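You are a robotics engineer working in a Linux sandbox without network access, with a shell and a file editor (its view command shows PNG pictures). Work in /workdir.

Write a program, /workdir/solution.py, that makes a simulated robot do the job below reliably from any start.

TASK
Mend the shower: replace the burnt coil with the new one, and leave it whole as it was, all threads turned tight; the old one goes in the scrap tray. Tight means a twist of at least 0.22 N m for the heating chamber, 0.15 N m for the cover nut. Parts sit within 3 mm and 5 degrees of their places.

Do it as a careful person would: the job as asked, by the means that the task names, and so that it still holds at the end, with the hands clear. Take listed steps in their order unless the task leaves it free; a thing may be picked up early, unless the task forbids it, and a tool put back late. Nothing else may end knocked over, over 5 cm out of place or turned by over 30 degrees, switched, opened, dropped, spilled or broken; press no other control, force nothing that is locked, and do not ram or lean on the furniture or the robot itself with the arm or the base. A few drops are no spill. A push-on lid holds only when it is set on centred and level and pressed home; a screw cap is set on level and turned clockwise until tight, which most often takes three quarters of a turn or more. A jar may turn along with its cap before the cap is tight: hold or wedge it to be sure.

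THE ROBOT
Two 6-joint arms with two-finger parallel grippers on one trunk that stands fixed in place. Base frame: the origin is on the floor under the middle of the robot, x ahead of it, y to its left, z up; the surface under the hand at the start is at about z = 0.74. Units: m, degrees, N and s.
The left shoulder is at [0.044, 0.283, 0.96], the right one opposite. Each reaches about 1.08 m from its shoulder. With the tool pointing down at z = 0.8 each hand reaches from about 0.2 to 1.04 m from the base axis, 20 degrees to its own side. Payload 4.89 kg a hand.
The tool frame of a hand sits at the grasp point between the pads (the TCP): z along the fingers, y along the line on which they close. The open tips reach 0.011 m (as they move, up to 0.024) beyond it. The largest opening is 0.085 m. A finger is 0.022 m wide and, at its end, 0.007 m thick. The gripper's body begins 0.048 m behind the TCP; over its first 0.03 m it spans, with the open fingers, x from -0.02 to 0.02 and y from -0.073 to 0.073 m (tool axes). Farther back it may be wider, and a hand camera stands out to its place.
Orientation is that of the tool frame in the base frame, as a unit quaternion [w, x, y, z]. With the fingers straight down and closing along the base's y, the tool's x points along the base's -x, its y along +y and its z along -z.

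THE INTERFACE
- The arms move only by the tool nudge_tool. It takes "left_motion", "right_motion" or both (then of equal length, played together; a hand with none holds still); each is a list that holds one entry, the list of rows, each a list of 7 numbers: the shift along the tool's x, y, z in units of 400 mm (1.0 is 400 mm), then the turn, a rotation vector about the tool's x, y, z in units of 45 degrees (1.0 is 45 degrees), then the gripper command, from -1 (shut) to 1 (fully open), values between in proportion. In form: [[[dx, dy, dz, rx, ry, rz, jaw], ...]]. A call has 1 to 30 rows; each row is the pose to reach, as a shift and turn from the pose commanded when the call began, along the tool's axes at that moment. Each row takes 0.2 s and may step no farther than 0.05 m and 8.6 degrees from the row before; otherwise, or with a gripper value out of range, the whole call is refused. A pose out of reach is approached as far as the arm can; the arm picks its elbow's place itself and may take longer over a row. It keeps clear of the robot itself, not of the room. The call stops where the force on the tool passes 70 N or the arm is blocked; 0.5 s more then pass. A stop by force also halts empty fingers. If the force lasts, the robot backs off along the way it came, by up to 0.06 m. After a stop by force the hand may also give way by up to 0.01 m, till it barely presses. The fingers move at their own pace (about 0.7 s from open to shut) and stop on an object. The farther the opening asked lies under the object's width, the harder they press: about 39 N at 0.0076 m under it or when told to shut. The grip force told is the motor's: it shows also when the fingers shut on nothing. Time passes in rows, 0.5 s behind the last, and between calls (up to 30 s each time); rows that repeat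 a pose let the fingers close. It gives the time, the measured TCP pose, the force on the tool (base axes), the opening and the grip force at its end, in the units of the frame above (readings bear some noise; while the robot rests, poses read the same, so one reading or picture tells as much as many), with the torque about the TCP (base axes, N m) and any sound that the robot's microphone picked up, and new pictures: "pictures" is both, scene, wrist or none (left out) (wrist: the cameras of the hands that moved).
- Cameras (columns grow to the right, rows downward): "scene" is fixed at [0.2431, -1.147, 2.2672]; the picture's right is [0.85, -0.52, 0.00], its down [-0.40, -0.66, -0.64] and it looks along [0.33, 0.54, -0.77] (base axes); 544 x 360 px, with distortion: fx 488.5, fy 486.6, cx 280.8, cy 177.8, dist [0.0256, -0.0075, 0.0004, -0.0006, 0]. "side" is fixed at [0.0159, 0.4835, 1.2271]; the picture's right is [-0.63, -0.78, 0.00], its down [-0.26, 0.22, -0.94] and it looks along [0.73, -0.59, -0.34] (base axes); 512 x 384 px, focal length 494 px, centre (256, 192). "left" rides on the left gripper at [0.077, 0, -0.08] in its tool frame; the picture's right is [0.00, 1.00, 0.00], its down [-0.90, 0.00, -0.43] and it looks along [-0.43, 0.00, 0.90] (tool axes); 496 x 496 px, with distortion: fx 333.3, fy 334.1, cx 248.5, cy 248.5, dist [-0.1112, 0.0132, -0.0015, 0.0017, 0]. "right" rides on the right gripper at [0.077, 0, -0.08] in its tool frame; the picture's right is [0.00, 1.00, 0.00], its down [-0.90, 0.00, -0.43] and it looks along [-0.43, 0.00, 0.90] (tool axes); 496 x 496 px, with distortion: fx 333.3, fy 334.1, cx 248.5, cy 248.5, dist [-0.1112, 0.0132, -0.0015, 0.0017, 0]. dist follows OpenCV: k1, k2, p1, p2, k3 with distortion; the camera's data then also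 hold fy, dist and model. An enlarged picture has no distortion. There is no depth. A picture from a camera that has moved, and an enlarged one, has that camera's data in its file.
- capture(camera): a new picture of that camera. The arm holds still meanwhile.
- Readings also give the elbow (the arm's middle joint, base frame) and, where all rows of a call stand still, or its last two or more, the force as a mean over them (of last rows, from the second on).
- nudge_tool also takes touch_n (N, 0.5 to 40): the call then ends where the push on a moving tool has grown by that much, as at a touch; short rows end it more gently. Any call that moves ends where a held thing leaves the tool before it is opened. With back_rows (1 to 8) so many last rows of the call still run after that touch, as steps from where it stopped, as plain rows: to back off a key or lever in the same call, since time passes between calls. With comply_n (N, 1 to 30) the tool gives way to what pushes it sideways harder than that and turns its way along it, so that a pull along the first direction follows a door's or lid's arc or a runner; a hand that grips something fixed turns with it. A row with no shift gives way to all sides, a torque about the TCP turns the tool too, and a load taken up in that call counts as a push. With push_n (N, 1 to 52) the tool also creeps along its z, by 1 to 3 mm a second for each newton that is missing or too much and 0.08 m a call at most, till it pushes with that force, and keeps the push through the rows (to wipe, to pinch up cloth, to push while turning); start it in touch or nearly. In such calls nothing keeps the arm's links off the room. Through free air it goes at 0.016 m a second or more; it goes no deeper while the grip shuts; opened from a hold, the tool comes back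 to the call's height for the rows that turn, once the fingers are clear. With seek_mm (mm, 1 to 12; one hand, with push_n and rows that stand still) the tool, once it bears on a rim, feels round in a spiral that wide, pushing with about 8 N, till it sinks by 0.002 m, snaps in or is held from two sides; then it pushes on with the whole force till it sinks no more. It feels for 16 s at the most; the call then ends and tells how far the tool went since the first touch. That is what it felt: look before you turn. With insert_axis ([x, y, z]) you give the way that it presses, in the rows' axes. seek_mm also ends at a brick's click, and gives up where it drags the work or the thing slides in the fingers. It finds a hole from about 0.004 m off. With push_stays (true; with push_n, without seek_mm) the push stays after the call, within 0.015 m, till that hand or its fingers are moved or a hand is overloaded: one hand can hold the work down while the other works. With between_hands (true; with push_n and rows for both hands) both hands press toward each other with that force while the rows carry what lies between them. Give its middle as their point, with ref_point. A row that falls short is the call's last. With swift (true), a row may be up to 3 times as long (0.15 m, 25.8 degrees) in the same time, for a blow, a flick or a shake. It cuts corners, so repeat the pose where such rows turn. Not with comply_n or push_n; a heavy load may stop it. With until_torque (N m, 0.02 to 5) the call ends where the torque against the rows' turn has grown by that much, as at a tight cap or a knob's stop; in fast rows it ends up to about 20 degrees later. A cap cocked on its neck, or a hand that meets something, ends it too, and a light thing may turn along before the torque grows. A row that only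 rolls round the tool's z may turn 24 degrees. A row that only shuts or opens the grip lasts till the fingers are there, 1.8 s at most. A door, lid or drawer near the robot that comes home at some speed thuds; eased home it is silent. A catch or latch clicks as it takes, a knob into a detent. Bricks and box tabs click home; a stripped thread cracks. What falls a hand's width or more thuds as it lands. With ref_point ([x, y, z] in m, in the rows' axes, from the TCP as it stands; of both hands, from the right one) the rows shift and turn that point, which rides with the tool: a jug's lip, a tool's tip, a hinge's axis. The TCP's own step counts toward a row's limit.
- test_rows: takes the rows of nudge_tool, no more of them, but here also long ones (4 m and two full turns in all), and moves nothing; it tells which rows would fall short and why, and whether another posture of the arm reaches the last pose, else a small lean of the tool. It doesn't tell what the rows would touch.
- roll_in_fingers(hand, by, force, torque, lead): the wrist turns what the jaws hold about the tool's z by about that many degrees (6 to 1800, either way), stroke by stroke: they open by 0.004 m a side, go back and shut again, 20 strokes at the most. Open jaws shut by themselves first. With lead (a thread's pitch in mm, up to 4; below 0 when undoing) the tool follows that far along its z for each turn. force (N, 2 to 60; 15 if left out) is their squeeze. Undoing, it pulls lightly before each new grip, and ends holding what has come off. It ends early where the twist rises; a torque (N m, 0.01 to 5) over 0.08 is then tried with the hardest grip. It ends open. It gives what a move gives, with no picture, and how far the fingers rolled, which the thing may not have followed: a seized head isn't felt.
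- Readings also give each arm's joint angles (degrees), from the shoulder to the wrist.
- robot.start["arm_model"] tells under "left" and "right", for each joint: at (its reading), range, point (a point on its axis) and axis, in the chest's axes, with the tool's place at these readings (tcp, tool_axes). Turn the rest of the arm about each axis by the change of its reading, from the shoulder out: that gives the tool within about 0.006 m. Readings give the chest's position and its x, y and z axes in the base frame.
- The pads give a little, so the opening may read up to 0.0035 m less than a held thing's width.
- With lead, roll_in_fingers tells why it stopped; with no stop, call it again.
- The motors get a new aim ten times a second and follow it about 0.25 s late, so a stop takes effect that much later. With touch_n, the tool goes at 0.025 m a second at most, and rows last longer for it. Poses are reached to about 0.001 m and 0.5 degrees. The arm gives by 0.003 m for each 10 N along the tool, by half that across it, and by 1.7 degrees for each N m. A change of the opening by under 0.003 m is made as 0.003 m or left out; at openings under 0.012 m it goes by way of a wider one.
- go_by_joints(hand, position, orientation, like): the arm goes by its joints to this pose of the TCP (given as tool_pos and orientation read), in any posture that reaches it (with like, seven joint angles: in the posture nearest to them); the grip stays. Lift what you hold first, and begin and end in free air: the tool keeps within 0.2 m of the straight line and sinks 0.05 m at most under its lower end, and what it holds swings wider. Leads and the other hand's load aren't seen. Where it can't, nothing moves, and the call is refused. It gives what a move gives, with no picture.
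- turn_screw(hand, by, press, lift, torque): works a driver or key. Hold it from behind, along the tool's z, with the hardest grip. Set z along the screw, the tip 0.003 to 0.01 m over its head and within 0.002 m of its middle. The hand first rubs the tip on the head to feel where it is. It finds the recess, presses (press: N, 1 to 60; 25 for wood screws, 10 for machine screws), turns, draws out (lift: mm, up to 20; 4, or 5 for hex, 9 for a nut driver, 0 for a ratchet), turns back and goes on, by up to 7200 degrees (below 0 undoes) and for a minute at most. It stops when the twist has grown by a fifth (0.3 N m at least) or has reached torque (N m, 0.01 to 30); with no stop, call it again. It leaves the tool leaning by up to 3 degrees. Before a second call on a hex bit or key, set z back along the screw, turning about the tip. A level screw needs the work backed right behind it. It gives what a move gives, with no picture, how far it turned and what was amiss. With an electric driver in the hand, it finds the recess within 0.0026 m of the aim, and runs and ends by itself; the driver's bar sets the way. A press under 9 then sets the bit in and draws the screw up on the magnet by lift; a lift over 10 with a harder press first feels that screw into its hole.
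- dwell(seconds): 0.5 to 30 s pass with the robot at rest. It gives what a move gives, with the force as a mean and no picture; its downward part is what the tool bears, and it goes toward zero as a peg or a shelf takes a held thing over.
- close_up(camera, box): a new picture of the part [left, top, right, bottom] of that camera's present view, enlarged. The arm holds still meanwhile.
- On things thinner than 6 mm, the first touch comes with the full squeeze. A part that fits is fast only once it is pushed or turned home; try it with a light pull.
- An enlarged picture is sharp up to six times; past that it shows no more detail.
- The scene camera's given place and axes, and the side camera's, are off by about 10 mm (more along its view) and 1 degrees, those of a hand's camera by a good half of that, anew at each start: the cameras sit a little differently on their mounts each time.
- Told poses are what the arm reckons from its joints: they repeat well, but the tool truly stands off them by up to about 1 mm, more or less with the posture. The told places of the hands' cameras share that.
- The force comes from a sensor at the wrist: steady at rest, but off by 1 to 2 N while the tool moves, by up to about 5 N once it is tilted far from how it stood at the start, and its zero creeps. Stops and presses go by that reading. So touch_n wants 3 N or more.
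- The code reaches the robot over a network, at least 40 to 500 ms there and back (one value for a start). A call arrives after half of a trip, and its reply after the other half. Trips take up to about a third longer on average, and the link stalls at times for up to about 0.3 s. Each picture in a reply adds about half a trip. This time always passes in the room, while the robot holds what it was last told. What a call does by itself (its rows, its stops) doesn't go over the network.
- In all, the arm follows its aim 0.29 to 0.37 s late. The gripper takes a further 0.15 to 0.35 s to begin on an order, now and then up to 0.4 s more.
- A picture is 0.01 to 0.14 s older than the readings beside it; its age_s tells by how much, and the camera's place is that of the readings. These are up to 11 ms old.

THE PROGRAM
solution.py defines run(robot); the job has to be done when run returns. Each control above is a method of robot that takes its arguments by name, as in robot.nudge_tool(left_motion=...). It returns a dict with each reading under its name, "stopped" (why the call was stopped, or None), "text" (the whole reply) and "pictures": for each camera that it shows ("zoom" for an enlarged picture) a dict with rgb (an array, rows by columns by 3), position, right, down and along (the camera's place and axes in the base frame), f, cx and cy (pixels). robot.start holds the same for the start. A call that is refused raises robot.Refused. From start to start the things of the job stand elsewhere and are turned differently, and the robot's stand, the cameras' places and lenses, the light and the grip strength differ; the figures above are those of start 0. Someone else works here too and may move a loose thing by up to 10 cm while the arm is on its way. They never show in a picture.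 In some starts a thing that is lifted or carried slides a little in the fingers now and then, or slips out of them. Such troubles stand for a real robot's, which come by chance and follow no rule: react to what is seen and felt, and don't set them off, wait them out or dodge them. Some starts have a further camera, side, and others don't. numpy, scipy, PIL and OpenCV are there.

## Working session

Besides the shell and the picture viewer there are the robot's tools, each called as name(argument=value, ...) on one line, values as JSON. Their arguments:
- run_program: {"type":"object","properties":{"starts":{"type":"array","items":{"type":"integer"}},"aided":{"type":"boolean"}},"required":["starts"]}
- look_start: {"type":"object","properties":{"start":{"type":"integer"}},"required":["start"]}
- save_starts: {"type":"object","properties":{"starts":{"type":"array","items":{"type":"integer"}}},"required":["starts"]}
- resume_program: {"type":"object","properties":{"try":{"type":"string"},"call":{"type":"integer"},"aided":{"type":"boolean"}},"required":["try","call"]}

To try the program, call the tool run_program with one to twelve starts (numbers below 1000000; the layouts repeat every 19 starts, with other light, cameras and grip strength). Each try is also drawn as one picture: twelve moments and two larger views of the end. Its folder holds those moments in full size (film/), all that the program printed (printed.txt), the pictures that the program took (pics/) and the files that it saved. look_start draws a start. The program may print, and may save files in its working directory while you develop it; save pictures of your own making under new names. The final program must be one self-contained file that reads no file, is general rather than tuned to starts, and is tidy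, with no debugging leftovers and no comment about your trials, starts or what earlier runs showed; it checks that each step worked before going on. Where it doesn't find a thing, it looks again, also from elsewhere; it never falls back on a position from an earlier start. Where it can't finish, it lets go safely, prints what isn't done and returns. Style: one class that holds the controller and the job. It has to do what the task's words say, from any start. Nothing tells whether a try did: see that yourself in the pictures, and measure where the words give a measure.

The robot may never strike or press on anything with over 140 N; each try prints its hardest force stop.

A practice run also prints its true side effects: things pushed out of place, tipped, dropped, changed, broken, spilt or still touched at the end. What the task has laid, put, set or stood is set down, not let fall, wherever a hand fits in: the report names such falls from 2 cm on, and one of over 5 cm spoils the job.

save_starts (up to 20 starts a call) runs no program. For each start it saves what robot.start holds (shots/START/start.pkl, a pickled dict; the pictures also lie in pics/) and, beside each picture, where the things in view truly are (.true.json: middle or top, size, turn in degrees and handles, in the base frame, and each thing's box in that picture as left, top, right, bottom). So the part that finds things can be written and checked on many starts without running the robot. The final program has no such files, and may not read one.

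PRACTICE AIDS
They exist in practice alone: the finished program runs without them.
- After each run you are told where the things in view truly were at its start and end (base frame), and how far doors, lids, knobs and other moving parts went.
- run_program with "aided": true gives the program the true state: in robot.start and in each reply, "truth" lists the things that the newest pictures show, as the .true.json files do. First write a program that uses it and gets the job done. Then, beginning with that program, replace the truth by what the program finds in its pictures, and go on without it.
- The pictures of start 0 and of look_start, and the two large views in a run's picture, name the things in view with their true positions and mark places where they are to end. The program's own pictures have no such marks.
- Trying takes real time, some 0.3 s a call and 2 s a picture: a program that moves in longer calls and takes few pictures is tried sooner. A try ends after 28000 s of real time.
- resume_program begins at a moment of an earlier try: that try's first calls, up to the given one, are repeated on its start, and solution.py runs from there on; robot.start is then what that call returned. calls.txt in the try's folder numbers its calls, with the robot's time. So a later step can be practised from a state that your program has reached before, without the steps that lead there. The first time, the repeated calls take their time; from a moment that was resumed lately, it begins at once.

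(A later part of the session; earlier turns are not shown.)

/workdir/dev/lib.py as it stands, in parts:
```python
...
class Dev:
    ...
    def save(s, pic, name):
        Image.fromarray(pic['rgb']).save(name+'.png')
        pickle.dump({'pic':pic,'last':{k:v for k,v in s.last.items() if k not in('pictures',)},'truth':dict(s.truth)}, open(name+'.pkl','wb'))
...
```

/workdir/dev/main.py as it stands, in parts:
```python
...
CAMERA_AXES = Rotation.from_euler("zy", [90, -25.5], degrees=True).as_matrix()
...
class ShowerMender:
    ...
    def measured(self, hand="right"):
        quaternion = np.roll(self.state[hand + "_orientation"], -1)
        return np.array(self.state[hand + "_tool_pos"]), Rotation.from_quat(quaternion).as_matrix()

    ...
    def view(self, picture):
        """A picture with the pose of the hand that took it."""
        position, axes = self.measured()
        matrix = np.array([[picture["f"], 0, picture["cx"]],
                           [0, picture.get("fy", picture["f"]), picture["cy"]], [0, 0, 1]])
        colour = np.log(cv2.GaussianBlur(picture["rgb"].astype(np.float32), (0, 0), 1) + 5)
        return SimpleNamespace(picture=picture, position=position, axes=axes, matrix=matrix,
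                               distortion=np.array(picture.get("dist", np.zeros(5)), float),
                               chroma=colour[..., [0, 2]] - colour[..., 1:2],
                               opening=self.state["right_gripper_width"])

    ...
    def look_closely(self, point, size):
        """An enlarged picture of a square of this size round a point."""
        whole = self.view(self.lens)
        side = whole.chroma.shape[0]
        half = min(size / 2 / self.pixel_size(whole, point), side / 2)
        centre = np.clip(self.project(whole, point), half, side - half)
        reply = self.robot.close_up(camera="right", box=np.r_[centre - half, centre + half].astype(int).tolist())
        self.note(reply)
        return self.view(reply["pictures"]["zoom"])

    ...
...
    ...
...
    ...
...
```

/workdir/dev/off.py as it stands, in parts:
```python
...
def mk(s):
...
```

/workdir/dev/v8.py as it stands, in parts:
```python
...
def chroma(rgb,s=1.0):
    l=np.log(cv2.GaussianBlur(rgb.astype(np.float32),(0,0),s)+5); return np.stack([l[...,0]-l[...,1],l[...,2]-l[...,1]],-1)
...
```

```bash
                         y * gain + 2 * p2 * x * y + p1 * (square + 2 * y * y)], -1)
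        return flat * np.diag(view.matrix)[:2] + view.matrix[:2, 2]

    @staticmethod
    def undistort(view, pixels):
        pixels = np.asarray(pixels, float).reshape(-1, 1, 2)
        return cv2.undistortPointsIter(pixels, view.matrix, view.distortion, None, None,
                                       (cv2.TERM_CRITERIA_COUNT, 20, 0))[:, 0]

    def onto_level(self, view, pixels, height):
        """Where the lines of sight through pixels meet a level plane."""
        origin, axes = self.eye(view)
        flat = self.undistort(view, pixels)
        rays = np.c_[flat, np.ones(len(flat))] @ axes.T
        return origin + rays * (height - origin[2]) / np.minimum(rays[:, 2:], -1e-3)

    def from_above(self, view, mask, height):
        """A mask of a picture, laid on the map at a height."""
        pixels = self.project(view, GRID + height * UP).astype(np.float32)
        return cv2.remap(mask.astype(np.uint8), pixels, None, cv2.INTER_NEAREST) > 0

    def tinted(self, view, tint, spread):
        return np.linalg.norm(view.chroma - self.white - tint, axis=-1) < spread

    def fingers(self, view):
        """The pixels that the fingers and the gripper may cover."""
        mask = np.zeros(view.chroma.shape[:2], np.uint8)
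        tip, half = finger_reach(view.opening) + 0.002, view.opening / 2
        boxes = [[(x, side * y, z) for x in (-0.014, 0.014)
                  for y, z in ((half - 0.002, tip), (half + 0.013, tip), (half - 0.002, -0.03),
                               (half + 0.04, -0.03))] for side in (-1, 1)]
        for box in boxes:
            pixels = self.project(view, np.array(box) @ view.axes.T + view.position)
            cv2.fillConvexPoly(mask, cv2.convexHull(np.clip(pixels, -9999, 9999).astype(np.int32)), 1)
        return mask > 0

    # ---------------------------------------------------------------- the table and the shower

    def survey(self):
        """Find the shower, calibrate the camera on it, and map the table."""
        self.set_opening(FULL_OPENING)
        views = []
        for lookouts in (LOOKOUTS, FURTHER_LOOKOUTS):
            for lookout in lookouts:
                self.travel(np.array(lookout), 0)
                views.append(self.look())
            table = np.median([view.chroma[60:300] for view in views], axis=(0, 1, 2))
            self.white = table - TABLE_TINT
            if any(self.calibrate(guess) for guess in self.shower_guesses(views)):
                break
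        else:
            raise RuntimeError("the shower was not found")
        for part in self.parts:
            part.floor = self.table
            if part.fitted:
                part.foot = self.seat(part)
        if not any(self.see_tray(view) for view in views[::-1]):
            self.tray = None
        self.map_table(views)
        if self.tray is None:
            self.find_tray()
        spots = [spot for view in views for spot in self.spots(view, self.coil)]
        self.coil.foot = spots[0] if spots else None

    def shower_guesses(self, views):
        """Places where something white and as wide as the cover stands by itself."""
        height = self.table + 0.12
        seen = white = table = 0
        for view in views:
            visible = self.from_above(view, ~self.fingers(view), height)
            seen = seen + visible
            white = white + (visible & self.from_above(view, self.tinted(view, GREY, 0.16), height))
            table = table + (visible & self.from_above(view, self.tinted(view, TABLE_TINT, 0.14), height))
        radius = np.hypot(*np.mgrid[-30:31, -30:31]) * CELL

        def share(count, kernel):
            total = [cv2.filter2D(np.float32(image), -1, np.float32(kernel)) for image in (count, seen)]
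            return total[0] / (total[1] + 0.3 * kernel.sum())

        score = share(white, radius < 0.055) * share(table, (radius > 0.085) & (radius < 0.12))
        score[(level_distance(GRID, ARM_AXIS) > 0.95) | (GRID[..., 0] < 0.45)] = 0
        for _ in range(3):
            guess = GRID[np.unravel_index(score.argmax(), score.shape)]
            score[level_distance(GRID, guess) < 0.1] = 0
            yield guess + (self.table + FACE_HEIGHT) * UP

    def spray_holes(self, view, centre, turns):
        """Match the holes of the cover's face near a place: (indices, pixels, centre, yaw)."""
        blur = max(0.9, 0.0006 / self.pixel_size(view, centre))
        image = cv2.GaussianBlur(np.log(view.picture["rgb"].astype(np.float32).mean(2) + 8), (0, 0), blur)
        xx, yy, xy = (cv2.Sobel(image, -1, *order) / 4 for order in ((2, 0), (0, 2), (1, 1)))
        bowl, curve = ((xx + yy) / 2 - np.hypot((xx - yy) / 2, xy)) * blur ** 2, xx + yy
        v, u = np.nonzero(((bowl == ndimage.maximum_filter(bowl, 5)) & (bowl > 0.008))[2:-2, 2:-2])
        v, u = v + 2, u + 2
        if len(u) < 40:
            return None
        shifts = [(before - after) / (2 * (before + after - 2 * curve[v, u]) - 1e-9)
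                  for before, after in ((curve[v, u - 1], curve[v, u + 1]), (curve[v - 1, u], curve[v + 1, u]))]
        pixels, strength = np.c_[u, v] + np.clip(shifts, -1, 1).T, bowl[v, u]
        dots = (self.onto_level(view, pixels, centre[2]) - centre) @ [1, 1j, 0]
        near = np.abs(dots) < 0.085
        if near.sum() < 40:
            return None
        near &= strength > 0.4 * np.sort(strength[near])[-40]
        pixels, dots = pixels[near], dots[near]

        steps = np.arange(-0.03, 0.03, 0.0008)
        shifts = (steps + 1j * steps[:, None]).ravel()
        radii, scales = np.abs(dots - shifts[:, None]), np.arange(0.85, 1.16, 0.0125)
        fine = np.arange(0, 0.2, 0.0001)
        on_ring = np.exp(-(np.abs(fine[:, None] - HOLE_RINGS).min(1) / 0.0008) ** 2)
        votes = np.array([on_ring[(radii * scale / 0.0001).astype(int)].sum(1) for scale in scales])
        best = np.unravel_index(votes.argmax(), votes.shape)
        plane = np.c_[dots.real, dots.imag]
        tree = cKDTree(plane)

        def pairs(model):
            return tree.query(np.c_[model.real, model.imag])

        models = [SPRAY_HOLES * np.exp(1j * np.radians(turn)) / scales[best[0]] + shifts[best[1]]
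                  for turn in turns]
        chosen = np.argmax([np.exp(-(pairs(model)[0] / 0.0012) ** 2).sum() for model in models])
        misses, partners = pairs(models[chosen])
        found = misses < 0.0018
        pattern = np.c_[SPRAY_HOLES.real, SPRAY_HOLES.imag]
        for _ in range(2):
            warp = cv2.findHomography(pattern[found], plane[partners[found]])[0] if found.sum() > 30 else None
            if warp is None:
                return None
            misses, partners = tree.query(cv2.perspectiveTransform(pattern[None], warp)[0])
            found = misses < 0.0007
        if found.sum() < 50:
            return None
        shift = shifts[best[1]]
        return SimpleNamespace(view=view, holes=SPRAY_HOLES[found], yaw=turns[chosen],
                               flat=self.undistort(view, pixels[partners[found]]),
                               centre=centre + [shift.real, shift.imag, 0])

    @staticmethod
    def hole_errors(match, origin, axes, centre, yaw):
        """How far, in mm, the matched holes lie off their lines of sight."""
        holes = match.holes * np.exp(1j * np.radians(yaw))
        local = (np.c_[holes.real, holes.imag, 0 * holes.real] + centre - origin) @ axes
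        return 1000 * (local[:, :2] - match.flat * local[:, 2:]).ravel()

    def face_pose(self, match):
        """The centre and yaw of a level cover face."""
        fit = least_squares(lambda x: self.hole_errors(match, *self.eye(match.view), x[:3], x[3]),
                            np.r_[match.centre, match.yaw], x_scale=[0.001, 0.001, 0.001, 1])
        return fit.x[:3], fit.x[3]

    def calibrate(self, face):
        """See the cover's holes from several sides; fit the camera's mount and the shower's place."""
        matches, turns = [], np.arange(-90, 90, 0.5)
        for back, height, turn, lean in ((0.12, 0.19, 0, 0), (0.1, 0.11, 0, 30), (0.03, 0.1, 130, 0),
                                         (0.03, 0.1, 0, 0), (0.03, 0.1, -130, 0)):
            position = face - back * level(heading(face - ARM_AXIS)) + height * UP
            self.travel(position, bearing(position) + turn, lean)
            match = (self.spray_holes(self.look_closely(face, 0.2), face, turns)
                     or self.spray_holes(self.look(), face, turns))
            if match is None:
                return False
            matches.append(match)
            face, turns = matches[0].centre, matches[0].yaw + np.arange(-5, 5, 0.5)

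        def mount(x):
            return CAMERA_PLACE + x[:3] / 1000, CAMERA_AXES @ Rotation.from_rotvec(x[3:6], degrees=True).as_matrix()

        def errors(x):
            place, axes = mount(x)
            return np.concatenate([self.hole_errors(
                match, match.view.picture["position"] + match.view.axes @ (place - CAMERA_PLACE),
                match.view.axes @ axes, face + x[6:9] / 1000, x[9]) for match in matches])

        fit = least_squares(errors, np.r_[np.zeros(9), matches[0].yaw], loss="soft_l1", f_scale=0.3)
        if np.median(np.abs(fit.fun)) > 0.4:
            return False
        self.camera_place, self.camera_axes = mount(fit.x)
        face = np.mean([self.face_pose(match)[0] for match in matches[2:]], axis=0)
        self.shower = face - FACE_HEIGHT * UP
        self.table = self.shower[2]
        self.cover_yaw = self.cover.yaw = fit.x[9]
        return True

    def map_table(self, views):
        """Note where the table is, and how high the things that stay on it are."""
        green = np.any([self.from_above(view, self.tinted(view, TABLE_TINT, 0.14), self.table)
                        for view in views], axis=0)
        seen = np.any([self.from_above(view, ~self.fingers(view), self.table) for view in views], axis=0)
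        green = ndimage.binary_opening(green, iterations=1)
        labels, _ = ndimage.label(green)
        top = labels == np.bincount(labels[green]).argmax()
        hull = cv2.convexHull(cv2.findNonZero(top.astype(np.uint8)))
        self.bare = cv2.fillConvexPoly(np.zeros(top.shape, np.uint8), hull, 1) > 0
        covered = self.bare & seen & ~green
        wood = np.sum([self.from_above(view, self.large(view, self.tinted(view, WOOD, 0.25), 0.001),
                                       self.table + 0.006) for view in views], axis=0) > 0
        wood &= covered & (level_distance(GRID, self.shower) < 0.17)
        fixed = np.zeros(top.shape, np.float32)
        if wood.any():
            board = cv2.boxPoints(cv2.minAreaRect(cv2.findNonZero(wood.astype(np.uint8))))
            cv2.fillConvexPoly(fixed, np.rint(board).astype(np.int32), 0.016)
        behind = GRID - self.shower
        fixed[(np.abs(behind[..., 1]) < 0.035) & (behind[..., 0] > 0) & (behind[..., 0] < 0.15)] = 0.07
        fixed[level_distance(GRID, self.shower) < BODY_RADIUS] = BODY_HEIGHT
        core = ndimage.binary_opening(~green & ~(~self.bare & (behind[..., 0] < 0)), np.ones((35, 35)))
        tall = ndimage.binary_dilation(core & covered, iterations=8, mask=covered)
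        fixed[tall & (fixed == 0)] = 0.27
        fixed[~self.bare & (behind[..., 0] > 0.1)] = 0.27
        self.fixed = fixed

    def large(self, view, mask, area):
        """The pieces of a mask that cover at least this area of the table."""
        labels, _ = ndimage.label(mask)
        size = (self.eye(view)[0][2] - self.table) / view.matrix[0, 0]
        return mask & (np.bincount(labels.ravel()) * size ** 2 > area)[labels]

    def see_tray(self, view):
        """Note where the tray is, if the picture shows all of it."""
        red = self.from_above(view, self.tinted(view, RED, 0.5), self.table + 0.011)
        red &= level_distance(GRID, self.eye(view)[0]) < 0.5
        for outline in cv2.findContours(red.astype(np.uint8), cv2.RETR_EXTERNAL, cv2.CHAIN_APPROX_NONE)[0]:
            (column, row), sides, _ = cv2.minAreaRect(outline)
            if 0.085 < min(sides) * CELL < 0.16 and 0.115 < max(sides) * CELL < 0.2:
                self.tray = GRID[0, 0] + [row * CELL, column * CELL, self.table]
                return True
        return False

    def find_tray(self):
        for lookout in LOOKOUTS[::-1] + FURTHER_LOOKOUTS[::-1]:
            self.travel(np.array(lookout), 0)
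            if self.see_tray(self.look()):
                return
        raise RuntimeError("the scrap tray was not found")

    # ---------------------------------------------------------------- loose parts

    def blobs(self, view):
        """The labelled things in a picture that are not table, and the pixels that may hide some."""
        fixture = self.large(view, self.tinted(view, WOOD, 0.25), 0.0006)
        hidden = self.fingers(view) | ndimage.binary_dilation(fixture, iterations=3)
        things = ndimage.binary_opening(~self.tinted(view, TABLE_TINT, 0.14) & ~hidden)
        labels, _ = ndimage.label(things)
        hidden[[0, -1]] = hidden[:, [0, -1]] = True
        return labels, hidden

    def spots(self, view, part):
        """The places of things in a picture that have a part's size, the likeliest first."""
        labels, _ = self.blobs(view)
        coloured = self.tinted(view, part.tint, 0.45)
        spots = []
        for label, span in enumerate(ndimage.find_objects(labels), 1):
            v, u = np.nonzero(labels[span] == label)
            if len(u) < 25:
                continue
            pixels = np.c_[u + span[1].start, v + span[0].start]
            spot = self.onto_level(view, pixels.mean(0), self.table + min(part.length / 2, 0.03))[0]
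            extent = max(cv2.minAreaRect(pixels)[1]) * self.pixel_size(view, spot)
            whole = np.hypot(part.length, 2 * part.radius)
            if 1.3 * part.radius < extent < 1.4 * whole and self.bare[self.cells(spot)] \
                    and not self.fixed[self.cells(spot)] > 0.02:
                spots.append((coloured[span][v, u].mean() < 0.01, abs(np.log(extent / whole)), spot))
        return [spot for *_, spot in sorted(spots, key=lambda entry: entry[:2])]

    def find(self, part):
        """Find a loose part: where it was seen last, then near there, then anywhere."""
        lookouts = [np.array(lookout) for lookout in LOOKOUTS + FURTHER_LOOKOUTS]
        last = self.shower
        if part.foot is not None:
            last = part.foot + part.length / 2 * part.axis
            if self.measure(part, last):
                return
            lookouts.sort(key=lambda lookout: level_distance(lookout, last))
            lookouts.insert(0, np.r_[last[:2] - 0.06 * level(bearing(last))[:2], self.table + 0.25])
        part.foot = None
        self.set_opening(FULL_OPENING)
        tried = [other.foot + other.length / 2 * other.axis for other in self.parts if other.foot is not None]
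        for lookout in lookouts:
            self.travel(lookout, bearing(lookout))
            for spot in self.spots(self.look(), part):
                if all(level_distance(spot, place) > 0.03 for place in tried):
                    if self.measure(part, spot):
                        return
                    tried.append(spot)
        raise RuntimeError(f"the {part.name} was not found")

    def measure(self, part, spot):
        """Look closely at a place and note how a part lies there; false if it is not there."""
        self.set_opening(FULL_OPENING)
        for _ in range(3):
            height = self.table + 0.085 + max(part.length if part is not self.coil else 0, 0.01)
            position = np.r_[spot[:2] - 0.01 * level(bearing(spot))[:2], height]
            row = np.r_[position, bearing(position), 0]
            position = position + self.rise_needed(row, self.heights(0.016)) * UP
            self.travel(position, bearing(position))
            view = self.look_closely(spot, 0.05 + np.hypot(part.length, 2 * part.radius))
            pose = self.cover_pose(view, spot) if part is self.cover else self.outline_pose(view, part)
            if pose is None:
                return False
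            part.foot, part.axis = pose
            before, spot = spot, part.foot + part.length / 2 * part.axis
            if level_distance(before, spot) < 0.015:
                break
        return True

    def cover_pose(self, view, spot):
        face = FACE_HEIGHT - self.cover.seat
        match = self.spray_holes(view, np.r_[spot[:2], self.table + face], np.arange(-90, 90, 0.5))
        if match is None:
            return None
        centre, self.cover.yaw = self.face_pose(match)
        return np.r_[centre[:2], self.cover.floor], UP

    def outline_pose(self, view, part):
        """The foot and axis for which a part's outline fits that of a thing in the picture."""
        labels, hidden = self.blobs(view)
        edge_of_hidden = ndimage.binary_dilation(hidden, iterations=3)
        coloured = self.tinted(view, part.tint, 0.45 if part.tint is not GREY else 0.2)
        origin, axes = self.eye(view)
        directions = np.array([level(angle)[:2] for angle in range(0, 360, 6)]).T
        sizes = np.bincount(labels.ravel())
        best = None
        for label in np.argsort(-sizes[1:])[:3] + 1:
            mask = labels == label
            v, u = np.nonzero(mask & ~ndimage.binary_erosion(mask))
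            middle = self.onto_level(view, [u.mean(), v.mean()], part.floor + part.radius)[0]
            if sizes[label] * self.pixel_size(view, middle) ** 2 < part.radius ** 2 \
                    or coloured[mask].mean() < 0.01:
                continue
            extents = self.undistort(view, np.c_[u, v]) @ directions
            cut = edge_of_hidden[v, u][extents.argmax(0)]
            depth = (middle - origin) @ axes[:, 2]

            def pose(x):
                centre = middle + [x[0] / 1000, x[1] / 1000, 0]
                if len(x) == 2:
                    return np.r_[centre[:2], part.floor], UP
                return centre - part.length / 2 * level(x[2]), level(x[2])

            def errors(x):
                local = (rings(part.profile, *pose(x)) - origin) @ axes
                beyond = 1000 * depth * ((local[:, :2] / local[:, 2:] @ directions).max(0) - extents.max(0))
                return np.where(cut, np.minimum(beyond, 0), beyond)

            for start in [(0, 0)] + [(0, 0, angle) for angle in range(0, 360, 45)]:
                fit = least_squares(errors, start, loss="soft_l1", f_scale=0.3, diff_step=None)
                error = np.abs(fit.fun).sum() / max((~cut).sum(), 1)
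                if cut.mean() < 0.45 and (best is None or error < best[0]):
                    best = error, pose(fit.x)
        self.fit_error = best[0] if best else None
        return best[1] if best and best[0] < 0.7 else None


def run(robot):
    ShowerMender(robot).run()
EOF
cat > dev/off.py <<'EOF'
import sys,pickle,numpy as np,cv2,time
from types import SimpleNamespace as NS
from PIL import Image
import main as M
np.set_printoptions(precision=4,suppress=True,linewidth=200)
class Fake:
    Refused=Exception
    def __init__(s,start): s.start=start
def mk(s):
    st=pickle.load(open(f'/workdir/shots/{s%19}/start.pkl','rb')); return M.ShowerMender(Fake(st))
def view(m,f):
    d=pickle.load(open(f,'rb')); m.state.update(d['last']); v=m.view(d['pic']); v.truth=d.get('truth'); return v
EOF
cat > dev/t1.py <<'EOF'
from off import *
out=[]
for s in [0,1,2,3,4,5,6,7,10,13,14,15]:
    m=mk(s); D=f'runs/009_start{s}/'
    V=[view(m,D+f'ov{k}.pkl') for k in range(3)]
    m.white=np.median([v.chroma[60:300] for v in V],axis=(0,1,2))-M.TABLE_TINT
    S=np.array(V[2].truth['spray cover']['centre'])
    g=list(m.shower_guesses(V))
    seq=iter(['cal0','cal6','cal3','cal1','cal4'])
    m.travel=lambda *a,**k:None; m.look_closely=lambda *a:view(m,D+next(seq)+'.pkl')
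    t=time.time(); ok=m.calibrate(g[0])
    print(s,'guess',((g[0]-S)*1000)[:2].round(),ok,((m.shower-[S[0],S[1],0.74])*1000).round(2),((m.camera_place-M.CAMERA_PLACE)*1000).round(1),round(m.cover_yaw,2),round(time.time()-t,1))
    for p in m.parts:
        p.floor=m.table
        if p.fitted: p.foot=m.seat(p)
    print('   tray',[m.see_tray(v) for v in V],((m.tray-S-[-0.04,0.33,0])*1000)[:2].round(),end=' ')
    m.map_table(V)
    v=view(m,D+'coilz.pkl'); T=v.truth['new coil']; C=np.array(T['centre'])
    print('spots',[[((x-C)*1000)[:2].round().tolist() for x in m.spots(vv,m.coil)] for vv in V])
    t=time.time(); p=m.outline_pose(v,m.coil)
    print('   coil',m.fit_error, p and ((p[0]+p[1]*0.0255-C)*1000).round(1),p and round(M.wrap(M.heading(-p[1])-T['yaw']),1),T['yaw'],round(time.time()-t,1))
    if p:
        m.coil.foot,m.coil.axis=p
        G=m.lying_grasps(m.coil); print('   ',[int(m.room(g,m.coil)*1000) for g in G],m.room(m.coil_grasp(m.coil,M.heading(m.coil.axis),-45),m.coil),m.lean_for_tray())
    h=m.heights(0); im=np.stack([np.clip(h*900+50*(h>0),0,255),m.bare*70,0*h],-1).astype(np.uint8)
    for part in m.casing:
        part.fitted=False; pl=m.free_places(part); part.foot=pl[0]
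        r,c=m.cells(pl[0]); cv2.circle(im,(int(c),int(r)),int(part.radius/M.CELL),(255,255,255),1)
    out.append(im[::-1,::-1][:,30:-30])
Image.fromarray(np.vstack([np.hstack(out[i:i+4]) for i in (0,4,8)])).save('dev/v.png')
EOF
time python3 dev/t1.py
```

```text
0 guess [-20.   0.] True [-0.89  0.11 -1.57] [-11.6   4.2  13.3] 0.05 0.3
   tray [False, False, True] [ 2. -0.] spots [[[-4.0, -1.0]], [[-3.0, 2.0], [84.0, 188.0], [-92.0, 226.0]], [[-91.0, 233.0], [99.0, 336.0], [-92.0, 339.0]]]
   coil 0.13915991295040264 [ 0.1  0.3 -1.1] 0.2 -135.0 0.1
    [30, 1, 30, 0, 0, 12, 30, 0, 0, 30, 12, 30, 0, 30, 20, 12, 0, 30, 30, 0] 0 15
1 guess [-30. -12.] True [ 0.76 -0.81  1.05] [-2.3  3.5  4.3] -0.6 0.3
   tray [False, True, True] [ 4. -2.] spots [[[-1.0, -4.0]], [[-3.0, -2.0], [239.0, -30.0]], [[-7.0, 4.0]]]
   coil 0.15347980354310772 [ 2.4 -0.1  1.5] -0.8 98.0 0.1
    [20, 20, 12, 20, 20, 12, 20, 30, 30, 20, 30, 0, 30, 0, 12, 0, 30, 0, 0, 0] 0.03 25
2 guess [-14.  -4.] True [-0.36  0.22 -0.35] [ 1.8  4.8 -1.9] -0.11 0.3
   tray [False, True, True] [4. 2.] spots [[[194.0, -79.0]], [[181.0, -464.0], [191.0, -69.0]], [[6.0, 1.0], [207.0, 79.0]]]
   coil None None None -100.0 0.1
3 guess [-20. -12.] True [ 0.38 -1.29  1.37] [ -1.4   5.7 -11.7] -0.9 0.3
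   tray [False, True, True] [ 4. -4.] spots [[[1.0, -4.0], [-229.0, 78.0], [266.0, -101.0], [-237.0, -559.0]], [[-1.0, -3.0], [266.0, -456.0], [-227.0, 326.0], [272.0, -86.0], [-237.0, -314.0], [103.0, -51.0]], [[-7.0, 5.0]]]
   coil 0.15206888710791397 [ 1.7 -0.8  1.9] -0.7 -68.0 0.1
    [30, 30, 30, 30, 30, 30, 30, 30, 30, 30, 0, 30, 0, 30, 20, 30, 0, 30, 30, 1] 0.03 15
4 guess [-24.   2.] True [ 0.21 -0.29  0.03] [ 1.7 -3.5 -6.4] -0.35 0.3
   tray [False, True, True] [4. 2.] spots [[[-10.0, -2.0], [-484.0, 213.0], [12.0, 82.0], [22.0, 96.0]], [[-13.0, 5.0], [-484.0, 461.0], [22.0, 106.0], [-151.0, 143.0], [-150.0, 251.0]], [[-27.0, 15.0], [38.0, 253.0]]]
   coil 0.06962128609909571 [0.2 0.7 0.5] 0.1 -30.0 0.1
    [12, 30, 0, 30, 30, 0, 0, 30, 30, 0, 30, 30, 0, 30, 30, 0, 0, 30, 30, 0] 0.02 25Traceback (most recent call last):
  File "/workdir/dev/t1.py", line 11, in <module>
    t=time.time(); ok=m.calibrate(g[0])
                      ~~~~~~~~~~~^^^^^^
  File "/workdir/dev/main.py", line 938, in calibrate
    or self.spray_holes(self.look(), face, turns))
                        ~~~~~~~~~^^
  File "/workdir/dev/main.py", line 751, in look
    reply = self.robot.capture(camera="right")
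            ^^^^^^^^^^^^^^^^^^
AttributeError: 'Fake' object has no attribute 'capture'

real	0m5.586s
user	0m6.302s
sys	0m0.221s
```

```bash
cd /workdir; wc -l dev/main.py; python3 - <<'EOF'
import re
s=open('dev/main.py').read()
s=s.replace('''        """A picture with the pose of the hand that took it."""
        position, axes = self.measured()
''','''        """A picture with the pose of the hand that took it."""
        position = self.measured()[0]
        told = np.column_stack([picture[axis] for axis in ("right", "down", "along")])
        axes = Rotation.from_matrix(told @ CAMERA_AXES.T).as_matrix()
''')
s=s.replace('''        whole = self.view(self.lens)
''','''        whole = self.view(self.lens)
        whole.axes = self.measured()[1]
''')
open('dev/main.py','w').write(s)
EOF
cat > dev/t2.py <<'EOF'
from off import *
m=mk(5); D='runs/009_start5/'
V=[view(m,D+f'ov{k}.pkl') for k in range(3)]
m.white=np.median([v.chroma[60:300] for v in V],axis=(0,1,2))-M.TABLE_TINT
S=np.array(V[2].truth['spray cover']['centre'])
g=list(m.shower_guesses(V)); print(np.array(g)-S)
for n in ['cal0','cal6','cal3']:
    for c in (g[0],S+[0,0,0.031]):
        r=m.spray_holes(view(m,D+n+'.pkl'),c,np.arange(-90,90,.5)); print(n,r and (len(r.holes),r.centre-S,r.yaw))
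m=mk(2); D='runs/009_start2/'
V=[view(m,D+f'ov{k}.pkl') for k in range(3)]
m.white=np.median([v.chroma[60:300] for v in V],axis=(0,1,2))-M.TABLE_TINT
ims=[]
for n in ['coilz','ov1','ov0']:
    v=view(m,D+n+'.pkl'); l,h=m.blobs(v); im=v.picture['rgb'].copy(); im[h]=im[h]//2+np.uint8([0,0,120]); im[l==0]=im[l==0]//2; ims.append(im)
    if n=='coilz':
        for (x,y) in [(110,200),(250,400),(60,450),(330,170),(165,150),(110,380)]: print((x,y),(v.chroma[y,x]-m.white).round(2))
Image.fromarray(np.hstack(ims)).save('dev/v.png')
EOF
python3 dev/t2.py
```

```text
1133 dev/main.py
[[-0.032 -0.004  0.031]
 [-0.408 -0.036  0.031]
 [-0.408  0.064  0.031]]
cal0 None
cal0 (97, array([-0.0004,  0.0044,  0.031 ]), np.float64(-0.5))
cal6 None
cal6 (92, array([0.0012, 0.0044, 0.031 ]), np.float64(-0.5))
cal3 (111, array([-0.0044, -0.0052,  0.031 ]), np.float64(0.0))
cal3 (111, array([-0.0044, -0.0052,  0.031 ]), np.float64(0.0))
(110, 200) [ 0.23 -1.01]
(250, 400) [ 0.24 -0.32]
(60, 450) [ 0.26 -0.32]
(330, 170) [-0.2  -0.17]
(165, 150) [-0.1  -0.16]
(110, 380) [ 0.23 -0.33]
```

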